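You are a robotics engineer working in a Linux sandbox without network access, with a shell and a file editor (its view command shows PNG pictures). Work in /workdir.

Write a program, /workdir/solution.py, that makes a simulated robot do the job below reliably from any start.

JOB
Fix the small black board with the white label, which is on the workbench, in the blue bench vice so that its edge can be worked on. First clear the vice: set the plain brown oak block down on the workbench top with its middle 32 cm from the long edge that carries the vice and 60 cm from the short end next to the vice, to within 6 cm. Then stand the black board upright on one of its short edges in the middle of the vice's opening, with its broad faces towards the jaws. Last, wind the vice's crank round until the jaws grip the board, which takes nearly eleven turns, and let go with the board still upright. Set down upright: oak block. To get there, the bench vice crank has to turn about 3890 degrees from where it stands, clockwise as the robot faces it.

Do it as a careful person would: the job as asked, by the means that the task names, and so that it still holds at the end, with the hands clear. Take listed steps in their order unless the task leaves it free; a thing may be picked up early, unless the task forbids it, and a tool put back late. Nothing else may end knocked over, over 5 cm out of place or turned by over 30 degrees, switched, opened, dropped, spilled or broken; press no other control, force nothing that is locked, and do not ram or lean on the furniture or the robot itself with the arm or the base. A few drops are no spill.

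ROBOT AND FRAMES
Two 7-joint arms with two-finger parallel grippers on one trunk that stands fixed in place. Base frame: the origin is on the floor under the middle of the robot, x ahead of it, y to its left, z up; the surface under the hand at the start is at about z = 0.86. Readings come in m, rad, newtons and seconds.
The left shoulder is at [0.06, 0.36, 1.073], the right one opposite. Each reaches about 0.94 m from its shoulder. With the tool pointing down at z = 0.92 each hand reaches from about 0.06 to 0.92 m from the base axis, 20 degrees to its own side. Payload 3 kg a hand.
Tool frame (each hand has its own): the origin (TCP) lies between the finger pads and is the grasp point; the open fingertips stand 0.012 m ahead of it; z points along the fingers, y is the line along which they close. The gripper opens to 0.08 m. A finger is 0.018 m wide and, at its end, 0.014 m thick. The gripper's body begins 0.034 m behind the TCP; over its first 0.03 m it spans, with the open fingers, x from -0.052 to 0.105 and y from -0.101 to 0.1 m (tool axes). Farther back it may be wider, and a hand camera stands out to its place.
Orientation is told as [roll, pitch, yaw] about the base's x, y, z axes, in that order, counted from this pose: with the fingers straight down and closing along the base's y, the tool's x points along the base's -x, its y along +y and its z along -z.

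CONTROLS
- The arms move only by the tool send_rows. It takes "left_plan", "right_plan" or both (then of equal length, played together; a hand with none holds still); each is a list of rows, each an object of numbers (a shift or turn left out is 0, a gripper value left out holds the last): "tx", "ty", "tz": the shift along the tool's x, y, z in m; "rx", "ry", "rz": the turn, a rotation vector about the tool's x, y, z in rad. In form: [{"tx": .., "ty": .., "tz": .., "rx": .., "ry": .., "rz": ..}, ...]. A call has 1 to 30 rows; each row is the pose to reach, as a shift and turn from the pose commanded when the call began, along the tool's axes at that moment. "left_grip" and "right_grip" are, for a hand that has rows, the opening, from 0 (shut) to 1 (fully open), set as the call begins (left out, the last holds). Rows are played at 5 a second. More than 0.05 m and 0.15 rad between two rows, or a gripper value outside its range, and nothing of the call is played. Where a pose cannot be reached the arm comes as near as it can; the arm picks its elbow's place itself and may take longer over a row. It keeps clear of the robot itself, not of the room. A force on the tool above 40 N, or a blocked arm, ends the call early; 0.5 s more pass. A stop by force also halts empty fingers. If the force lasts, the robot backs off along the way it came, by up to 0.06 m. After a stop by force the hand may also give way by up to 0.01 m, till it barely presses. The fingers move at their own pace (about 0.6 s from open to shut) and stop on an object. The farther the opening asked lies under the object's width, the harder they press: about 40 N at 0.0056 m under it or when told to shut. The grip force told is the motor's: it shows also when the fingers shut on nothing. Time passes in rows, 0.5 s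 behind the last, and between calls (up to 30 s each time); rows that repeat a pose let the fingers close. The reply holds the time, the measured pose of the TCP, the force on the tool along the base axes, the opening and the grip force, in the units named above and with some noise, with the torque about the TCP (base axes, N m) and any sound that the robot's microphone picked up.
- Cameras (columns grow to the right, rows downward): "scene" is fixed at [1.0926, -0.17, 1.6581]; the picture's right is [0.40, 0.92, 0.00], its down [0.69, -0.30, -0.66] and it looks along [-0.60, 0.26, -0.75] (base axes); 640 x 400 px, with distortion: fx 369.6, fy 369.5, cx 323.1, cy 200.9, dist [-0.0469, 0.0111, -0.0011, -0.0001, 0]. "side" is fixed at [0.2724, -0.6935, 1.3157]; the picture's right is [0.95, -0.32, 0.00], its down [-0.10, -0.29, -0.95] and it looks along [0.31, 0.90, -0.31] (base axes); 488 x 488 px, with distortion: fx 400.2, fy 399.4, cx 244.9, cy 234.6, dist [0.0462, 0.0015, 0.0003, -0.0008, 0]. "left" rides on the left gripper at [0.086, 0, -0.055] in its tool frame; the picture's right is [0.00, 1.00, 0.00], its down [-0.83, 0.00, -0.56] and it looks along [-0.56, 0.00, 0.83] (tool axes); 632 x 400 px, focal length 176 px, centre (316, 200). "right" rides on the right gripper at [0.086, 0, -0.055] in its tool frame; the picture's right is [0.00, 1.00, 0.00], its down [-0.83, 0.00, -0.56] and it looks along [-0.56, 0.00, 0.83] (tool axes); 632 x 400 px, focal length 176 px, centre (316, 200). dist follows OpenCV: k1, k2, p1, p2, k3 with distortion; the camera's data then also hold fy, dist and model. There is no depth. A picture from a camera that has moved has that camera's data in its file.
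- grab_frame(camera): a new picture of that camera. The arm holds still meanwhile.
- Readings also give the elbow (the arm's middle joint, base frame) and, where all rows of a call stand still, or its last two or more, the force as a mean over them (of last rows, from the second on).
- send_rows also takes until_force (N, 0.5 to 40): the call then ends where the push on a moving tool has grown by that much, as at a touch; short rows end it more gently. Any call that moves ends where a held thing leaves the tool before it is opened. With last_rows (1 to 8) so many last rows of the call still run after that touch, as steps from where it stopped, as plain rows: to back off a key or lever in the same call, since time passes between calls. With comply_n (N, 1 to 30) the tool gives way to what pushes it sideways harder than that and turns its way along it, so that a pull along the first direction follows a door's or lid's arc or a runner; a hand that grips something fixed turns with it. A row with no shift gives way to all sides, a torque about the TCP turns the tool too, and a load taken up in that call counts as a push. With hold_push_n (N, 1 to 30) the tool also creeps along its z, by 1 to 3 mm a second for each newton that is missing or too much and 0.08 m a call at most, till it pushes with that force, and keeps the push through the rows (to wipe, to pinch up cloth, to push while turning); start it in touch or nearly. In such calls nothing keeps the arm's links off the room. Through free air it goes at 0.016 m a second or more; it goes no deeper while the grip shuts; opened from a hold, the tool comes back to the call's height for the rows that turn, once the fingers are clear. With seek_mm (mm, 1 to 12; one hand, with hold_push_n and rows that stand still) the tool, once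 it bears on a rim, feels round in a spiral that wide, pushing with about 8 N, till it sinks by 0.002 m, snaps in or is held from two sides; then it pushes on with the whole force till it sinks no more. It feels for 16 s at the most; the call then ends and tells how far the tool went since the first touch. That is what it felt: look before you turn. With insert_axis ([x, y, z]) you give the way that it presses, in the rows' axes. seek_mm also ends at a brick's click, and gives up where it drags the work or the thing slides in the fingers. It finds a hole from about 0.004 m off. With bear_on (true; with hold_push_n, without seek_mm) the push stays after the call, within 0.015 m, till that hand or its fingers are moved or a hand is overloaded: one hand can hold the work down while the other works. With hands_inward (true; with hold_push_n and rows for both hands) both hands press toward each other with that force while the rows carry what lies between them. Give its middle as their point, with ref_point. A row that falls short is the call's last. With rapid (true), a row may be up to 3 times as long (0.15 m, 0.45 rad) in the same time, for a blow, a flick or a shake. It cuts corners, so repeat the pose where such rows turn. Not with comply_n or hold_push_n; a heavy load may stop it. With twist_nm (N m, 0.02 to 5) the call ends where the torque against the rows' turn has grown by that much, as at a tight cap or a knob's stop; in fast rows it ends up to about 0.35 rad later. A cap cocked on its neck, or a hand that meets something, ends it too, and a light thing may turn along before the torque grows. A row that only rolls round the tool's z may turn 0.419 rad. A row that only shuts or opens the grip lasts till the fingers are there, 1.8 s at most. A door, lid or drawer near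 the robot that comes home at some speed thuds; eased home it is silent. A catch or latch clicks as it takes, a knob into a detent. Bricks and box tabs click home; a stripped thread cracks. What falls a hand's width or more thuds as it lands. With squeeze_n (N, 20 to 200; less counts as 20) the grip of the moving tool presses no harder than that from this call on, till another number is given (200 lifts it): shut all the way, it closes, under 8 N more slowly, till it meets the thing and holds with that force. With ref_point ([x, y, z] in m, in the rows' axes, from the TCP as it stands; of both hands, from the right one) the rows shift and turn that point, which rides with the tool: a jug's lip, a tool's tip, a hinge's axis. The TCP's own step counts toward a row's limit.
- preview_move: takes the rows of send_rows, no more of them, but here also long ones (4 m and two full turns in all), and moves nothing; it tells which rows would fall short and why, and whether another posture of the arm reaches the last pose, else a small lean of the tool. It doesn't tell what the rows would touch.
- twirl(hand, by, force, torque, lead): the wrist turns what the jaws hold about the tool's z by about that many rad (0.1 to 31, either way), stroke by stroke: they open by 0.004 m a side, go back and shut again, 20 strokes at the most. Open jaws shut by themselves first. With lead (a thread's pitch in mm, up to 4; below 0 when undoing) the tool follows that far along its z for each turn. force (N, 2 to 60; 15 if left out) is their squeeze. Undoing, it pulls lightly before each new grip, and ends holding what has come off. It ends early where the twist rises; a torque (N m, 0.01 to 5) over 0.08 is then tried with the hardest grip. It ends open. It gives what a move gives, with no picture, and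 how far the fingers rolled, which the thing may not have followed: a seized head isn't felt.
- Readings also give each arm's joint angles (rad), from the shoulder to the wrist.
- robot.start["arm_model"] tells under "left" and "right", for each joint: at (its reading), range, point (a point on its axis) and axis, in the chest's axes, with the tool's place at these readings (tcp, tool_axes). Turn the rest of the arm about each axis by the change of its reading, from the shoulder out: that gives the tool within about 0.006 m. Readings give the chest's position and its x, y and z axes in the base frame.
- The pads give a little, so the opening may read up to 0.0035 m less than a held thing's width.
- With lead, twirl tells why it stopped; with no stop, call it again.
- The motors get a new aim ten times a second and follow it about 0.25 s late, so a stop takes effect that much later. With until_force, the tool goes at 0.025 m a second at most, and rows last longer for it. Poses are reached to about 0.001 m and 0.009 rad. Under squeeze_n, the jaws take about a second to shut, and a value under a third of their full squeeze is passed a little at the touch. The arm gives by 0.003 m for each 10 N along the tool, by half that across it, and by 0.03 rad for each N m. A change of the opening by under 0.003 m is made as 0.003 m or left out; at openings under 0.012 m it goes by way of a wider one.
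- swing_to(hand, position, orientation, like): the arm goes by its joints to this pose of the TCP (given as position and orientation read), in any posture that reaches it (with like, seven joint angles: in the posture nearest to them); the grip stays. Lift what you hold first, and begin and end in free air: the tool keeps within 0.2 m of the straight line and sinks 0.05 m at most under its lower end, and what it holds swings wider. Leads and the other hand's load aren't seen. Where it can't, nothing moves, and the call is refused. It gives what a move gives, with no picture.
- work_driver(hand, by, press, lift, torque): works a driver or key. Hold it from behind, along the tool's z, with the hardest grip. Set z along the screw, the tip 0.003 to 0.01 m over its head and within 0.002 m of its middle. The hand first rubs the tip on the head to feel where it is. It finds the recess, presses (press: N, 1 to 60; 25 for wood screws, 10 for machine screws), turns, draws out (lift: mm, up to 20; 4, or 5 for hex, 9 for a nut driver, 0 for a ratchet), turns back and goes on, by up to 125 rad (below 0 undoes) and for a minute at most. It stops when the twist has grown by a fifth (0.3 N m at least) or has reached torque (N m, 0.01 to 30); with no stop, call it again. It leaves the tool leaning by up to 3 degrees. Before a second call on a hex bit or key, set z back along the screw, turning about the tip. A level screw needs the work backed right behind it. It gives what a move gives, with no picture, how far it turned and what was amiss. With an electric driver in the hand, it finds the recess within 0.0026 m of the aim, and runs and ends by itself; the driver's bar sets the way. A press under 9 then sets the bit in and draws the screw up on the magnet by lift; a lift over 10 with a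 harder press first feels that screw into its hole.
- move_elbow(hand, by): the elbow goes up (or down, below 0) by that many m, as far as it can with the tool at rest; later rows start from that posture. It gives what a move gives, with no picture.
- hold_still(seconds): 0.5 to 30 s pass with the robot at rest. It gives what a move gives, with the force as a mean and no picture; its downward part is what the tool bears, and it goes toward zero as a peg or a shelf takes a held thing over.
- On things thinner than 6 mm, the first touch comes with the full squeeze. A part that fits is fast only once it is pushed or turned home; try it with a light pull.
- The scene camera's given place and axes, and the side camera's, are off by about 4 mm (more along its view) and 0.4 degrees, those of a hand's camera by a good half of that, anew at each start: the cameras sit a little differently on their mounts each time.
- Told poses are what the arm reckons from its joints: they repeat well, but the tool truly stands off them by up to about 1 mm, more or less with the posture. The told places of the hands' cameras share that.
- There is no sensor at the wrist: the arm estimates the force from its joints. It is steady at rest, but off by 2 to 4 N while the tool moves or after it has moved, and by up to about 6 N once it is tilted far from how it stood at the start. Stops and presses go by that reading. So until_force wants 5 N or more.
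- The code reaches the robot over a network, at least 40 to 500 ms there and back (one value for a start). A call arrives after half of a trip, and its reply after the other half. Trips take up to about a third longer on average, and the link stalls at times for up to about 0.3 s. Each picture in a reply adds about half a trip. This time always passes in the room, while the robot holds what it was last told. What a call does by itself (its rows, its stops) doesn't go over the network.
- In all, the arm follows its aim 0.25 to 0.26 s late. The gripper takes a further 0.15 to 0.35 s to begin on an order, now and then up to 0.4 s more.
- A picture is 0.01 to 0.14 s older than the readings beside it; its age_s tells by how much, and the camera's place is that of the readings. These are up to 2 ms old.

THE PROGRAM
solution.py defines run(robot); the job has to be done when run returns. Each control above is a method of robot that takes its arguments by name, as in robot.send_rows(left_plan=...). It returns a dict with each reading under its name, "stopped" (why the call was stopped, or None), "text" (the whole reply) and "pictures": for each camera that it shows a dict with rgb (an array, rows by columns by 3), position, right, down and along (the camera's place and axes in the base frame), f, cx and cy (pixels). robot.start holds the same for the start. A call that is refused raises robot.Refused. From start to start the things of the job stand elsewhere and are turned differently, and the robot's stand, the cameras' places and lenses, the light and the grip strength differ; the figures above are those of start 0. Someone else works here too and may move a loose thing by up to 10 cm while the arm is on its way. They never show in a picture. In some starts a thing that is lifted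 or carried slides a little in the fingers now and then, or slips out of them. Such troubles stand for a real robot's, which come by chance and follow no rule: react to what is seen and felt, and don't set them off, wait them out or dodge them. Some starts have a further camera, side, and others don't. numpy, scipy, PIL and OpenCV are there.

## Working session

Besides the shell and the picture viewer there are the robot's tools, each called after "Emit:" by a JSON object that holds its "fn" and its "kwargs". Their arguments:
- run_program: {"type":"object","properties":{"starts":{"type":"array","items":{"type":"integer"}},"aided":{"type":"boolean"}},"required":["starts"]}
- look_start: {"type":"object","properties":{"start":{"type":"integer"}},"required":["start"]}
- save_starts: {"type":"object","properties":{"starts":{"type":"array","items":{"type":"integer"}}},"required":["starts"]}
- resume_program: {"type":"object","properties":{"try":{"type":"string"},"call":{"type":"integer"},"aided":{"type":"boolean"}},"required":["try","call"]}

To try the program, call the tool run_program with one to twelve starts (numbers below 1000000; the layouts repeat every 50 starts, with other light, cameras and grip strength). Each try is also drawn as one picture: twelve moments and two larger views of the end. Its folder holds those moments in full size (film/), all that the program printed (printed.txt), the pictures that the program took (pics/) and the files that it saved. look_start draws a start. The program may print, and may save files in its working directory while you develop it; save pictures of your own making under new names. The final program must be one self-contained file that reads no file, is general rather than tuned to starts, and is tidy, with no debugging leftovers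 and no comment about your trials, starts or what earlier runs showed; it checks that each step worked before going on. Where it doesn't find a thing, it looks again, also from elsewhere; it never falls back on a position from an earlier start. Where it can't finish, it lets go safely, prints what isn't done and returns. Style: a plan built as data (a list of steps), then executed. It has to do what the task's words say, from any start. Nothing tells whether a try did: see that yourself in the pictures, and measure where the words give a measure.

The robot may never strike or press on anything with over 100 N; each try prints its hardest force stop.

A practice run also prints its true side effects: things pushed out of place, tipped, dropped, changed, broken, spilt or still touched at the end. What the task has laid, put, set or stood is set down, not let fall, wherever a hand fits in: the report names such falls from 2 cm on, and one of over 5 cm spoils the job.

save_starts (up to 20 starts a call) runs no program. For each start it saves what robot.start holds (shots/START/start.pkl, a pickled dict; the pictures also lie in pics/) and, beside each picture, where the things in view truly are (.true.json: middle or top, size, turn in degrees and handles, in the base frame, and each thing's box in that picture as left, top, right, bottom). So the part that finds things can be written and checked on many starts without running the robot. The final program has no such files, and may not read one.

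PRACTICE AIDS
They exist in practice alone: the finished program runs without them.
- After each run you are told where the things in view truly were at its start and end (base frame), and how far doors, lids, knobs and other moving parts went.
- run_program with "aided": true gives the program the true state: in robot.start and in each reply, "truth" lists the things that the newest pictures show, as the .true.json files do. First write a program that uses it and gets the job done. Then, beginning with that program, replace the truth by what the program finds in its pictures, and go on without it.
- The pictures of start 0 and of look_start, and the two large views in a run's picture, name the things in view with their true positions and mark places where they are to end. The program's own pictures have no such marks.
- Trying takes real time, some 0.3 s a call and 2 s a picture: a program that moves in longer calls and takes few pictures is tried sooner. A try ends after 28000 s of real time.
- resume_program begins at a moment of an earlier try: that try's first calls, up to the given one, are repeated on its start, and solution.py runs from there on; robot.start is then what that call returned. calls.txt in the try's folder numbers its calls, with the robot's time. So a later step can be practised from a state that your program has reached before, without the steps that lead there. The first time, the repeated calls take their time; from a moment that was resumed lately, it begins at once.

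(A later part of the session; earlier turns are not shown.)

```bash
cd /workdir && cat dev/parts/40_robot.py dev/parts/50_plan.py dev/parts/55_routes.py
```

```text
# ---------------------------------------------------------------- the arms

class Arm:
    """One arm's readings and motions. Both arms share one dict of the newest readings."""

    def __init__(self, robot, readings, name):
        self.robot, self.readings, self.name = robot, readings, name
        chest_axes = Rotation.from_matrix(np.transpose(readings["chest axes"]))
        chest = shift(*readings["chest position"]) @ turn(chest_axes.as_rotvec())
        self.chain = Chain(readings["arm_model"][name], chest, 1 if name == "left" else -1)
        self.aim = self.pose

    def read(self, key):
        return np.array(self.readings[f"{self.name}_{key}"])

    @property
    def pose(self):
        orientation = Rotation.from_euler("xyz", self.read("orientation"))
        return shift(*self.read("position")) @ turn(orientation.as_rotvec()) @ lean(0)

    @property
    def joints(self):
        return self.read("joint angles")

    @property
    def opening(self):
        return float(self.read("grip_width"))

    def boxes(self):
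        """Boxes round what the hand's camera sees of the hand."""
        inner, outer = self.opening / 2 - 0.003, self.opening / 2 + 0.022
        fingers = [Box.spanning((-0.013, 0.013), span, (-0.04, 0.013)) for span in ((inner, outer), (-outer, -inner))]
        return [box.at(self.pose) for box in (PALM, *fingers)]

    def call(self, control, **arguments):
        reply = getattr(self.robot, control)(**arguments)
        self.readings.update(reply)
        return reply

    def play(self, poses, opening=None, **options):
        """Pass through the poses, one a row. Gives the reason for an early stop, else None."""
        if opening is not None:
            options[f"{self.name}_grip"] = opening / FULL_OPENING
        for first in range(0, len(poses), ROWS_PER_CALL):
            part = np.array(poses[first:first + ROWS_PER_CALL])
            steps = inverse(self.aim) @ part
            rows = [dict(zip(("tx", "ty", "tz", "rx", "ry", "rz"), row))
                    for row in np.hstack([place(steps), rotation_vector(steps)]).tolist()]
            stopped = self.call("send_rows", **{f"{self.name}_plan": rows}, **options)["stopped"]
            self.aim = self.pose if stopped else part[-1]
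            if stopped:
                return stopped
        return None

    def move(self, *keys, step=0.03, **options):
        """Go in straight lines through the key poses, and insist on arriving."""
        stopped = self.play(densify([self.aim, *keys], step, ROW_TURN), **options)
        if not stopped and apart(self.pose, self.aim)[0] > 0.0015:
            self.aim = self.pose
            stopped = self.play(densify([self.aim, keys[-1]], step, ROW_TURN))
        distance, angle = apart(self.pose, keys[-1])
        if stopped or distance > 0.005 or angle > 0.05:
            self.aim = self.pose
            raise Trouble(f"the {self.name} arm ended {distance * 1000:.0f} mm short ({stopped or 'no stop'})")

    def touch(self, goal, force=TOUCH_FORCE):
        """Creep towards the goal pose; tells whether the tool met something on the way."""
        return self.play(densify([self.aim, goal], 0.003, ROW_TURN), until_force=force) is not None

    def grip(self, opening, **options):
        self.play([self.aim] * 4, opening, **options)

    def swing(self, posture, goal):
        orientation = Rotation.from_matrix((goal @ lean(0))[:3, :3]).as_euler("xyz")
        try:
            stopped = self.call("swing_to", hand=self.name, position=place(goal).tolist(),
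                                orientation=orientation.tolist(), like=posture.tolist())["stopped"]
        except self.robot.Refused as refusal:
            stopped = str(refusal)
        self.aim = self.pose
        if stopped:
            raise Trouble(f"the {self.name} arm could not swing over ({stopped})")


# ---------------------------------------------------------------- choosing arm, posture and route

Choice = namedtuple("Choice", "keys detail cost", defaults=(None, 0.0))
Route = namedtuple("Route", "arm posture keys detail score")


def finger_balls(opening):
    return np.array([(0, side * (opening / 2 + out), z, radius) for side in (-1, 1)
                     for out, z, radius in ((0.007, 0.003, 0.010), (0.012, -0.018, 0.012))])


class Planner:
    """Knows what stands in the room, and picks routes that suit the joints and keep clear."""

    def __init__(self, arms):
        self.arms = arms
        self.boxes = {"pedestal": PEDESTAL}
        self.tickets = count()

    def other(self, arm):
        return self.arms[arm is self.arms[0]]

    def clearance(self, arm, joints, other_joints, tips, ignore=()):
        """The least gap at each posture. Tips are balls in the tool's frame that may touch the work."""
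        centres, radii = arm.chain.balls(joints)
        moving, base = slice(0, -BASE_BALLS), slice(-BASE_BALLS, None)
        other_centres, other_radii = self.other(arm).chain.balls(other_joints[None])
        gaps = [ball_gaps(centres[:, moving], radii[moving], other_centres, other_radii),
                ball_gaps(centres[:, :-INNER_BALLS], radii[:-INNER_BALLS], centres[:, base], radii[base])]
        tip_centres = apply(arm.chain.forward(joints)[0], tips[:, :3])
        for name, box in self.boxes.items():
            if name not in ignore:
                gaps.append((box.distance(centres[:, moving]) - radii[moving]).min(1))
                if name not in SUPPORTS:
                    gaps.append((box.distance(tip_centres) - tips[:, 3]).min(1))
        return np.min(gaps, 0)

    def routes(self, choices, tips, ignore=(), floor=-np.inf):
        """Clear ways for an arm to follow the key poses of one of the choices, the best first."""
        if not choices:
            return
        keys = np.array([choice.keys for choice in choices]).swapaxes(0, 1)
        paths = [keys[:1]]
        for starts, ends in zip(keys, keys[1:]):
            distance, angle = apart(starts, ends)
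            paths.append(blend(starts, ends, round(max(1, distance.max() / 0.04, angle.max() / 0.2))))
        queue = [(choices[owner].cost - score, False, next(self.tickets), arm, track, choices[owner])
                 for arm in self.arms for owner, track, score in zip(*self.track(arm, np.concatenate(paths)))]
        heapq.heapify(queue)
        while queue and -queue[0][0] > floor:
            cost, checked, ticket, arm, track, choice = heapq.heappop(queue)
            if checked:
                yield Route(arm, track[0], choice.keys, choice.detail, -cost)
            elif (gap := self.clearance(arm, track, PARKED, tips, ignore).min()) > LEAST_GAP:
                heapq.heappush(queue, (cost + 20 * max(0, AMPLE_GAP - gap), True, ticket, arm, track, choice))

    def best_route(self, *arguments, **options):
        return next(self.routes(*arguments, **options), None)

    @staticmethod
    def track(arm, paths):
        """Follows paths (steps, n, 4, 4) from several postures; scores those that get through."""
        chain = arm.chain
        seeds = np.concatenate([chain.seeds(paths[0]), np.tile(arm.joints, (paths.shape[1], 1, 1))], 1)
        owners = np.repeat(np.arange(len(seeds)), seeds.shape[1])
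        joints, miss = chain.solve(paths[0, owners], seeds.reshape(-1, 7), 25, 0.2)
        tracks = joints[:, None]
        for goals in paths[1:]:
            owners, tracks = owners[miss < 0.001], tracks[miss < 0.001]
            if not len(owners):
                return owners, tracks, np.zeros(0)
            joints, miss = chain.solve(goals[owners], tracks[:, -1], 3)
            tracks = np.concatenate([tracks, joints[:, None]], 1)
        margin = np.minimum(tracks - chain.low, chain.high - tracks).min((1, 2))
        stride = np.abs(np.diff(tracks, axis=1)).max((1, 2))
        oddness = np.abs(tracks - HOME)[..., [2, 4]].max(1).sum(1)
        scores = 1.5 * np.minimum(margin, 0.35) - np.maximum(stride, 0.25) - 0.06 * oddness
        scores -= 0.03 * np.abs(tracks[:, 0] - arm.joints).max(1)
        good = (miss < 0.001) & (margin > 0.06) & (stride < 0.6)
        return owners[good], tracks[good], scores[good]

    def way(self, arm, goal):
        """Postures to swing through on the way to the goal posture."""
        start = arm.joints
        spread = np.random.default_rng(0).normal(size=(300, 7)) * np.linspace(0, 0.9, 300)[:, None]
        vias = np.clip((start + goal) / 2 + spread, arm.chain.low + 0.1, arm.chain.high - 0.1)
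        lengths = np.linalg.norm(vias - start, axis=1) + np.linalg.norm(vias - goal, axis=1)
        part = np.linspace(0, 1, 15)[:, None]
        tips = finger_balls(FULL_OPENING)
        for via in vias[np.argsort(lengths)]:
            track = np.vstack([start + part * (via - start), via + part * (goal - via)])
            gaps = self.clearance(arm, track, self.other(arm).joints, tips)
            from_ends = np.minimum(np.abs(track - start).max(1), np.abs(track - goal).max(1))
            if (gaps > np.minimum(min(gaps[0], gaps[-1]) - 0.003 + 0.08 * from_ends, 0.05)).all():
                corners = [start, goal] if np.allclose(via, (start + goal) / 2) else [start, via, goal]
                return [posture for a, b in zip(corners, corners[1:])
                        for posture in np.linspace(a, b, 2 + int(np.abs((b - a)[:6]).max() / 0.9))[1:]]
        raise Trouble(f"no clear way was found for the {arm.name} arm")

    def is_hemmed_in(self, arm):
        tips = apply(arm.pose, finger_balls(FULL_OPENING)[:, :3])
        return min(box.distance(tips).min() for box in self.boxes.values()) < 0.04

    def free_radius(self, points, ignore):
        """How far points just over the bench are from all that stands on it."""
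        return np.min([box.distance(points) for name, box in self.boxes.items() if name not in ("bench", *ignore)], 0)

    def room_for(self, box, ignore):
        outline = grid((-1, -0.5, 0, 0.5, 1), (-1, 0, 1), (-0.8,)) * box.half
        return self.free_radius(apply(box.pose, outline), ignore).min()

    def slides(self, start, spots, ignore):
        """Those spots to which the board can be slid, each with a point to pass through on the way."""
        wanted = np.linalg.norm(BOARD.half) + 0.012
        least = min(wanted, self.free_radius(start[None], ignore)[0] - 0.001)
        spots = spots[self.free_radius(spots, ignore) > wanted]
        part = np.linspace(0, 1, 20)[:, None]
        for goal in spots:
            vias = np.vstack([(start + goal) / 2, spots])
            first = self.free_radius(start + part * (vias[:, None] - start), ignore).min(1) > least
            second = self.free_radius(goal + part * (vias[:, None] - goal), ignore).min(1) > wanted - 0.004
            lengths = np.linalg.norm(vias - start, axis=1) + np.linalg.norm(vias - goal, axis=1)
            lengths[1:] += 0.01
            lengths[~(first & second)] = np.inf
            if np.isfinite(lengths.min()):
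                yield vias[lengths.argmin()], goal, lengths.min()


# ---------------------------------------------------------------- key poses of the motions

def up(pose, height):
    return shift(z=height) @ pose


def back(pose, distance):
    return pose @ shift(z=-distance)


def level(position, yaw):
    return shift(*position) @ turn(Z, yaw)


def yaw_of(pose):
    return heading(pose[:3, 0])


def oak_keys(oak, vice, goal, end, tilt, spin):
    """Stand off, grasp across the width, lift, carry (low, once clear of the vice), set down and draw away."""
    hold = turn(Z, end) @ shift(z=0.008) @ lean(tilt)
    grasp, rest = oak @ hold, level(goal, yaw_of(oak) + spin) @ hold
    lifted, low = up(grasp, 0.035), up(rest, 0.035)
    way = blend(lifted, low, 20)
    near = np.linalg.norm(place(way) - place(vice), axis=1) < 0.24
    clear = way[min(np.flatnonzero(near).max(initial=0), 11)].copy()
    if near[0]:
        lifted[2, 3] = clear[2, 3] = max(grasp[2, 3] + 0.02, rest[2, 3] + JAW_TOP + 0.02)
    lowered = blend(clear, low, 3)[0]
    lowered[2, 3] = low[2, 3]
    return [up(grasp, 0.085), grasp, lifted, clear, lowered, low, rest, up(rest, 0.12)]


def board_hold(tilt):
    """The tool in the board's frame: near the end that goes up, leaning towards the other end."""
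    return shift(0.035, 0, BOARD.half[2]) @ lean(-tilt)


def centred(hold):
    """A thing's pose in the tool's frame once the shut fingers have squared and centred it."""
    return shift(*place(hold) * (1, 0, 1)) @ turn(Y, np.arctan2(hold[0, 2], hold[2, 2]))


def standing(vice):
    """The board upright in the middle of the open jaws."""
    return vice @ shift(z=SLIDE_TOP + BOARD.half[0]) @ turn(Y, -90 * DEG)


def board_keys(board, vice, end, tilt, long_way):
    """Stand off, grasp, lift, turn upright on the way, come down into the vice and draw away."""
    grasp, rest = board @ turn(Z, end) @ board_hold(tilt), standing(vice) @ board_hold(tilt)
    spin = wrap(yaw_of(vice) - yaw_of(board) - end)
    spin -= long_way * np.copysign(2 * np.pi, spin)
    over = up(rest, 0.085)
    middle = level([*(place(grasp) + place(over))[:2] / 2, over[2, 3]], yaw_of(board) + end + spin / 2) @ lean(0)
    return [up(grasp, 0.06), grasp, up(grasp, 0.135), middle, over, rest, up(back(rest, 0.035), 0.06)]


def slide_keys(stations, facing, tilt, short):
    """Stand off, set the fingertips on the board, take it through the stations and lift off."""
    tip = 0.012 * np.cos(tilt) + 0.009 * abs(np.sin(tilt))
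    hold = turn(Z, facing) @ shift(-short * np.sign(tilt), 0, BOARD.half[2] + tip) @ lean(tilt)
    keys = [station @ hold for station in stations]
    return [back(keys[0], 0.07), *keys, up(keys[-1], 0.10)]


def crank_pose(vice, phase):
    """The crank's frame; the phase grows clockwise as the robot sees it."""
    return vice @ shift(z=CRANK_HEIGHT) @ turn(X, phase)


def on_handle(vice, phase, roll, tilt, flip):
    """The tool across the crank's handle, rolled about the handle by an angle counted like the phase."""
    return crank_pose(vice, phase) @ shift(CRANK_GRIP_X, -CRANK_RADIUS) @ turn(X, roll - phase) @ lean(tilt) @ turn(Z, flip)


def crank_keys(vice, phase, span, roll, tilt, flip):
    """Stand off, then one turn in strokes; the hand rolls with the handle and back between strokes."""
    keys = [on_handle(vice, phase + (stroke + part) * span, roll + part * span, tilt, flip)
            for stroke in range(round(2 * np.pi / span)) for part in (0, 0.5, 1)]
    return [back(keys[0], 0.06), *keys]


def view_keys(point, distance, facing, tilt):
    """The tool placed so that its camera has the point in the clear upper middle of its picture."""
    tool = level(point, facing) @ lean(tilt)
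    return [tool @ shift(*-(HAND_CAMERA + distance * CLEAR_SIGHT))] * 2


def choices(build, *ranges, cost=lambda *detail: 0.0):
    return [Choice(build(*detail), detail, cost(*detail)) for detail in product(*ranges)]
```

```bash
cd /workdir && cat dev/parts/60_view.py dev/parts/65_sight.py
```

```text
# ---------------------------------------------------------------- matching outlines to pictures

def ramp(values, zero, one):
    return np.clip((values - zero) / (one - zero), 0, 1)


def sample(image, pixels):
    """An image's values at pixel places (..., 2)."""
    flat = np.pad(pixels.reshape(-1, 2) - 0.5, ((0, -(pixels.size // 2) % 1024 + 1024), (0, 0)))
    values = cv2.remap(image, flat.astype(np.float32).reshape(-1, 1024, 2), None, cv2.INTER_LINEAR,
                       borderMode=cv2.BORDER_REPLICATE)
    return values.reshape(len(flat), -1)[:pixels.size // 2].reshape(pixels.shape[:-1] + image.shape[2:])


class Outline:
    """Points along the edges of some boxes, each with the normals of the two faces that meet there."""

    def __init__(self, boxes, spacing):
        marks = []
        for box, axis in product(boxes, range(3)):
            along, first, second = np.roll(np.eye(3), -axis, 0)
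            number = max(1, round(2 * box.half[axis] / spacing))
            for a, b, part in product((-1, 1), (-1, 1), (2 * np.arange(number) + 1) / number - 1):
                point = apply(box.pose, [box.half * (a * first + b * second + part * along)])[0]
                if all(other.distance(point) > 0.001 for other in boxes if other is not box):
                    marks.append([point, box.pose[:3, :3] @ (a * first), box.pose[:3, :3] @ (b * second)])
        self.points, self.first, self.second = np.swapaxes(marks, 0, 1)


class View:
    """One picture, with its camera and with maps of what each pixel may show."""

    def __init__(self, picture, hand):
        self.camera = shift(*picture["position"])
        self.camera[:3, :3] = np.transpose([picture["right"], picture["down"], picture["along"]])
        self.focal = np.array([picture["f"], picture.get("fy", picture["f"])])
        self.centre = np.array([picture["cx"], picture["cy"]])
        self.distortion = picture.get("dist")
        self.rgb = cv2.GaussianBlur(picture["rgb"].astype(np.float32), (0, 0), 0.7)
        red, green, blue = np.moveaxis(np.log(cv2.GaussianBlur(self.rgb, (0, 0), 0.8) + 6), 2, 0)
        self.tints = np.dstack([(red + green) / 2 - blue, red - green, green])
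        self.depth = np.full(red.shape, np.inf, np.float32)
        self.hand, self.bench, self.likeness = hand, None, {}

    def pixels(self, points):
        """Where points given in the camera's frame show."""
        rays = points[..., :2] / np.maximum(points[..., 2:], 1e-3)
        if self.distortion is not None:
            square = np.minimum((rays ** 2).sum(-1, keepdims=True), 2.0)
            rays = rays * (1 + self.distortion[0] * square + self.distortion[1] * square ** 2)
        return rays * self.focal + self.centre

    def in_sight(self, points, pixels):
        """Which of these points in the camera's frame lie in the picture, with nothing known before them."""
        column, row = np.moveaxis(np.clip(pixels, 0, np.array(self.depth.shape[::-1]) - 1).astype(int), -1, 0)
        framed = ((pixels > 3) & (pixels < np.array(self.depth.shape[::-1]) - 3)).all(-1)
        return framed & (points[..., 2] > 0.02) & (points[..., 2] < self.depth[row, column] + 0.008)

    def read(self, image, points):
        """An image's values at points in the base frame, and which of the points are in sight."""
        points = (points - place(self.camera)) @ self.camera[:3, :3]
        pixels = self.pixels(points)
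        return sample(image, pixels), self.in_sight(points, pixels)

    def is_near(self, points, most):
        """Which points are within a distance and are looked down on, not grazed."""
        distances = np.linalg.norm(points - place(self.camera), axis=-1)
        return (distances < most) & (self.camera[2, 3] - points[..., 2] > 0.5 * distances)

    def bench_reach(self, frame, first, strip):
        """How far the bench top's colour goes on along a frame's x, judged over a strip of its y."""
        distances = np.arange(first, 0.5, 0.002)
        tints, seen = self.read(self.tints, apply(frame, grid(distances, strip, [0])).reshape(len(distances), -1, 3))
        shown = seen.sum(1) >= 3
        if not shown.any():
            return np.inf
        yellow, red, light = np.transpose([np.median(row[mask], 0) - self.bench for row, mask in zip(tints[shown], seen[shown])])
        beyond = ndimage.median_filter((np.abs(red) > 0.045) | (yellow < -0.15) | (light < -1.0), 15, mode="nearest")
        return distances[shown][beyond.argmax()] if beyond.any() and not beyond[0] else np.inf

    def share(self, kind, box):
        """How much of what shows of a box has the likeness of that kind."""
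        corners = self.pixels(apply(inverse(self.camera), box.corners()))
        mask = cv2.fillConvexPoly(np.zeros(self.depth.shape, np.uint8), cv2.convexHull(corners.astype(np.int32)), 1)
        mask = (cv2.erode(mask, None) > 0) & (self.depth > (inverse(self.camera) @ box.pose)[2, 3])
        return self.likeness[kind][mask].mean() if mask.any() else 0.0

    def hide_behind(self, boxes):
        """Note how far each pixel's ray gets before it meets the hand or one of the boxes."""
        rows, columns = self.depth.shape
        pixels = np.stack(np.meshgrid(np.arange(1.01, columns, 2), np.arange(1.01, rows, 2)), -1)
        rays = np.pad((pixels - self.centre) / self.focal, ((0, 0), (0, 0), (0, 1)), constant_values=1)
        depth = np.full(rays.shape[:2], np.inf)
        for box in self.hand + boxes:
            camera = inverse(box.pose) @ self.camera
            slopes = np.tensordot(camera[:3, :3], rays, (1, 2)) + 1e-9
            walls = [(side * box.half - place(camera))[:, None, None] / slopes for side in (-1, 1)]
            near, far = np.minimum(*walls).max(0), np.maximum(*walls).min(0)
            depth = np.where((0 < near) & (near < far), np.minimum(depth, near), depth)
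        self.depth = depth.repeat(2, 0).repeat(2, 1)

    def classify(self, bench):
        """Work out the maps of likeness from the pixels' tints against the bench top's."""
        self.bench = bench
        yellow, red, light = np.moveaxis(self.tints - np.float32(bench), 2, 0)
        blue = ramp(yellow + 2 * red, -0.5, -0.8)
        self.likeness = {
            "bench": (-0.12 < yellow) * (yellow < 0.3) * (np.abs(red) < 0.07) * ramp(light, -1.1, -0.8),
            "vice": blue,
            "black board": ramp(yellow + 0.2 * np.minimum(light, 0), -0.09, -0.21) * (1 - blue) * ramp(red, 0.2, 0.13),
            "oak block": ramp(red, 0.02, 0.08) * ramp(yellow, -0.2, -0.08),
            "label": ramp(yellow, -0.1, -0.2) * ramp(light, -0.5, -0.25),
            "held": ramp(yellow + 0.2 * np.minimum(light, 0), -0.09, -0.21) * (1 - blue) * 0.5 + 0.5 * ramp(light, -0.7, -2.0),
            "steel": ramp(light, -2.0, 0.0),
            "pad": ramp(light, -0.2, -1.0),
        }

    def match(self, outline, poses, kind, reach):
        """For each pose: how well the outline sits on a border of that kind, and how much of it is in sight."""
        local = inverse(self.camera) @ poses
        eye = place(inverse(local))
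        side = np.subtract(*[np.sign(eye @ normals.T - (outline.points * normals).sum(1))
                             for normals in (outline.first, outline.second)]) / 2
        points = apply(local, outline.points)
        pixels = self.pixels(points)
        along = self.pixels(apply(local, outline.points + 1e-4 * np.cross(outline.first, outline.second))) - pixels
        stride = np.maximum(reach * self.focal[0] / np.maximum(points[..., 2], 0.02), 1.0) * side
        outward = along[..., ::-1] * (-1, 1) * (stride / (np.linalg.norm(along, axis=-1) + 1e-9))[..., None]
        inner, outer = sample(self.rgb, pixels - outward), sample(self.rgb, pixels + outward)
        contrast = np.abs(inner - outer).sum(-1) / (np.maximum(inner, outer).sum(-1) + 30)
        likeness = self.likeness[kind]
        outward *= 1 + 1 / np.maximum(np.abs(stride), 1)[..., None]
        border = sample(likeness, pixels - outward) - sample(likeness, pixels + outward)
        seen = (side != 0) & self.in_sight(points, pixels)
        fit = (0.6 * border + 0.4 * np.tanh(3 * contrast)) * seen
        return fit.sum(1) / np.abs(side).sum(1), seen.sum(1) / np.abs(side).sum(1)


def nudges(freedoms, step):
    """Small motions: all mixes of up to two steps either way in each freedom (a shift and a turn)."""
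    twists = grid(*[(0, -1, 1, -2, 2)] * len(freedoms)) @ freedoms * step
    motions = np.tile(np.eye(4), (len(twists), 1, 1))
    motions[:, :3, :3], motions[:, :3, 3] = Rotation.from_rotvec(twists[:, 3:]).as_matrix(), twists[:, :3]
    return motions


def refine(views, outline, kind, pose, freedoms, step, finest=0.0003):
    """Move the pose in ever smaller steps to where the outline fits best; gives it with its fit and share in sight."""
    while True:
        poses = pose @ nudges(freedoms, step)
        fit, seen = np.mean([view.match(outline, poses, kind, step) for view in views], 0)
        best = np.argmax(fit + HIDDEN_FIT * (1 - seen))
        pose, step = poses[best], 0.7 * step
        if step < finest:
            return pose, fit[best] / max(seen[best], 0.01), seen[best]


def level_freedoms(pose, radius):
    """Sliding and turning on a level surface, in the axes of a pose."""
    x, y, z = pose[:3, :3]
    return np.array([[*x, 0, 0, 0], [*y, 0, 0, 0], [0, 0, 0, *z / radius]])


def level_poses(positions, yaws):
    poses = np.repeat([[turn(Z, yaw)] for yaw in yaws], len(positions), 1)
    poses[..., :3, 3] = positions
    return poses.reshape(-1, 4, 4)


# ---------------------------------------------------------------- finding things

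class Bench:
    """The bench top, and which square centimetres of it have something on them."""

    def __init__(self, vice, edge, end):
        self.corner, self.inward = vice @ shift(edge, end), -np.sign(end)
        self.box = Box.spanning((0, BENCH_DEPTH + 0.02), (-2.0, 2.0), (-BENCH_HEIGHT, 0)).at(self.corner)
        axes = np.arange(0.015, BENCH_DEPTH - 0.02, 0.01), np.arange(0.015, 1.0, 0.01)
        self.cells = self.points(grid(*axes)).reshape(len(axes[0]), -1, 3)
        self.suspect, self.taken = np.ones(self.cells.shape[:2], bool), np.zeros(self.cells.shape[:2], bool)
        self.room = np.ones(self.taken.shape)

    def points(self, places, height=0.0):
        """Points over places that are counted from the long edge and the short end."""
        return apply(self.corner, np.pad(np.multiply(places, (1, self.inward)), ((0, 0), (0, 1)), constant_values=height))

    def update(self, view, known):
        """A cell is taken if the last two pictures of it showed no bench; known boxes are left out."""
        likeness, seen = view.read(view.likeness["bench"], self.cells)
        seen &= view.is_near(self.cells, 0.7)
        self.taken[seen] = (self.suspect & (likeness < 0.5))[seen]
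        self.suspect[seen] = likeness[seen] < 0.5
        clutter = self.taken & (np.min([box.distance(self.cells) for box in known], 0) > 0.02)
        clutter = ndimage.binary_opening(clutter, np.ones((2, 2)))
        self.room = 0.01 * ndimage.distance_transform_edt(~clutter) - 0.005 if clutter.any() else np.ones(clutter.shape)

    def distance(self, points):
        """How far points are from the clutter."""
        local = (points - place(self.corner)) @ self.corner[:3, :3]
        index = (local[..., :2] * (1, self.inward) - 0.015) / 0.01
        inside = np.clip(index, 0, np.array(self.room.shape) - 1)
        across = ndimage.map_coordinates(self.room, np.moveaxis(inside, -1, 0), order=1)
        across = np.hypot(np.maximum(across, 0), 0.01 * np.linalg.norm(index - inside, axis=-1))
        return np.hypot(across, np.maximum(local[..., 2] - CLUTTER_HEIGHT, 0))


class Sight:
    """Takes pictures and finds the vice, the bench's edges and the loose things in them."""

    def __init__(self, arms):
        self.arms = {arm.name: arm for arm in arms}
        self.mounts = {name: [] for name in HANDS}
        self.bench_tints = {}
        self.bench_points = grid(np.arange(0.3, 1.0, 0.02), np.arange(-0.7, 0.7, 0.02), [BENCH_HEIGHT])
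        self.vice_boxes = []

    def look(self, camera):
        """A new picture from one camera."""
        return self.admit(camera, self.arms["left"].call("grab_frame", camera=camera)["pictures"][camera])

    def admit(self, camera, picture):
        """Make a picture ready for use."""
        arm = self.arms.get(camera)
        view = View(picture, arm.boxes() if arm else [])
        view.hide_behind(self.vice_boxes)
        tints, seen = view.read(view.tints, self.bench_points)
        if seen.sum() > 300 or camera not in self.bench_tints:
            tints = tints[seen] if seen.sum() > 100 else view.tints[::4, ::4].reshape(-1, 3)
            warm = tints[tints[:, 0] > np.percentile(tints[:, 0], 80) - 0.15]
            self.bench_tints[camera] = np.median(warm[warm[:, 1] <= np.percentile(warm[:, 1], 70)], 0)
        view.classify(self.bench_tints[camera])
        if arm:
            self.calibrate(arm, view)
        return view

    def calibrate(self, arm, view):
        """Correct a hand camera's told place by where its pictures show the open finger pads."""
        mounts = self.mounts[arm.name]
        if arm.opening > FULL_OPENING - 0.0006:
            view.depth.fill(np.inf)
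            pads, fit, _ = refine([view], Outline(PADS, 0.0015), "pad", arm.pose, np.eye(6)[:3], 0.002)
            if fit > FAIR_FIT:
                mounts.append(place(inverse(arm.pose) @ pads))
        if mounts:
            view.camera[:3, 3] -= arm.pose[:3, :3] @ np.median(mounts, 0)
        view.hide_behind(self.vice_boxes)

    def find_vice(self, views):
        """The vice's rough pose, from any pictures that show it, else None."""
        outline = Outline([VICE[name] for name in BLUE_PARTS], 0.025)
        readings = [view.read(view.likeness["vice"], self.bench_points + 0.04 * Z) for view in views]
        blue = sum((likeness - 0.5) * seen for likeness, seen in readings)
        poses = level_poses(self.bench_points[np.argsort(-blue)[:300]], np.radians(np.arange(-90, 91, 15)))
        fits = sum(view.match(outline, poses, "vice", 0.012)[0] for view in views)
        found = [refine(views, outline, "vice", pose, level_freedoms(pose, 0.1), 0.008, 0.002)
                 for pose in poses[np.argsort(-fits)[:6]]]
        pose, fit, seen = max(found, key=lambda result: result[1] * result[2])
        return pose if fit > 0.22 and seen > 0.3 else None

    @staticmethod
    def measure_vice(view, vice, others):
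        """The vice's exact pose, from a picture taken over it. Others are boxes that may hide it."""
        view.hide_behind(others)
        outline = Outline([VICE[name] for name in BLUE_PARTS], 0.006)
        vice, fit, seen = refine([view], outline, "vice", vice, level_freedoms(vice, 0.1), 0.007)
        if fit < 0.2 or seen < 0.5:
            raise Trouble("the vice does not show clearly from close by")
        return vice

    def measure_bench(self, view, vice):
        """The bench, from where its colour ends before the vice and beside it."""
        view.hide_behind(self.vice_boxes)
        beside = np.arange(0.09, 0.17, 0.01)
        edge = view.bench_reach(vice @ turn(Z, np.pi), 0.02, [*beside, *-beside])
        end = min((side * view.bench_reach(vice @ turn(Z, side * 90 * DEG), 0.11, -side * np.arange(-0.06, 0.2, 0.01))
                   for side in (-1, 1)), key=abs)
        if not np.isfinite([edge, end]).all():
            raise Trouble("the bench's edges do not show")
        bench = Bench(vice, -edge, end)
        self.bench_points = bench.cells.reshape(-1, 3)
        return bench

    @staticmethod
    def crank_phase(views, vice):
        outline, phases = Outline([CRANK["crank bar"]], 0.004), np.radians(np.arange(-180, 180, 2))
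        poses = np.array([crank_pose(vice, phase) for phase in phases])
        fits = sum(view.match(outline, poses, "steel", reach)[0] for view in views for reach in (0.002, 0.004))
        return phases[ndimage.uniform_filter1d(fits, 3, mode="wrap").argmax()]

    def resting_poses(self, thing, view, vice):
        """Ways for a thing to rest on the bench, on the jaws or between them that have its colour in their middle."""
        steps, poses = np.arange(-0.07, 0.075, 0.01), []
        surfaces = [self.bench_points, apply(vice, grid(steps, steps, [JAW_TOP])),
                    apply(vice, grid(steps[4:-4], steps[2:-2], [SLIDE_TOP]))]
        for surface, lie in product(surfaces, (np.eye(4), turn(X, 90 * DEG), turn(Y, -90 * DEG))):
            spots = surface + Z * (np.abs(lie[2, :3]) @ THINGS[thing].half)
            likeness, seen = view.read(view.likeness[thing], spots[:, None] + grid(*[(-0.007, 0.007)] * 3))
            likely = ((likeness * seen).mean(1) > 0.45) & view.is_near(spots, 0.55)
            poses.append(level_poses(spots[likely], np.radians(np.arange(0, 180, 12))) @ lie)
        return np.concatenate(poses)

    @staticmethod
    def fit(thing, view, pose):
        """A resting pose made exact, after a score of how sure it is."""
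        box = THINGS[thing]
        pose, fit, seen = refine([view], Outline([box], 0.005), thing, pose, level_freedoms(pose, 0.05), 0.005)
        score = fit * ramp(seen, 0.3, 0.6) * ramp(view.share(thing, box.at(pose)), 0.5, 0.85)
        if thing == "black board":
            score *= 0.85 + 0.15 * ramp(view.share("label", box.at(pose)), 0.02, 0.07)
        return score, pose

    def find(self, thing, view, vice, expected, others):
        """A loose thing's pose as this picture shows it, else None. Others are boxes that may hide it."""
        view.hide_behind(self.vice_boxes + others)
        found = [(0.0, None)]
        if expected is not None:
            score, pose = self.fit(thing, view, expected)
            found.append((score + 0.1, pose))
        if found[-1][0] < SURE_FIT + 0.1 and len(poses := self.resting_poses(thing, view, vice)):
            outline = Outline([THINGS[thing]], 0.02)
            fit, seen = np.hstack([view.match(outline, part, thing, 0.007)
                                   for part in np.array_split(poses, 1 + len(poses) // 5000)])
            rank = fit + HIDDEN_FIT * (1 - seen) - (seen < 0.4)
            for _ in range(8):
                best = poses[rank.argmax()]
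                score, pose = self.fit(thing, view, best)
                found.append((score * (1 if best[2, 2] > 0.9 else 0.9), pose))
                rank[(np.linalg.norm(place(poses) - place(best), axis=1) < 0.03) & (poses[:, 2, 3] == best[2, 3])] = -2
        score, pose = max(found, key=lambda result: result[0])
        if score < FAIR_FIT:
            return None
        if expected is not None and apart(pose, expected)[1] > 90 * DEG:
            pose = pose @ turn(pose[2, :3], np.pi)
        return pose

    def held(self, arm, hold):
        """The board's pose in the tool's frame as the hand's camera shows it now, else as it was."""
        view = self.look(arm.name)
        freedoms = np.array([[1, 0, 0, 0, 0, 0], [0, 0, 2, 0, 0, 0], [0, 0, 0, 0, 40, 0]])
        pose, fit, seen = refine([view], Outline([BOARD], 0.004), "held", arm.pose @ hold, freedoms, 0.006)
        return inverse(arm.pose) @ pose if fit > 0.25 and seen > 0.5 else hold
```

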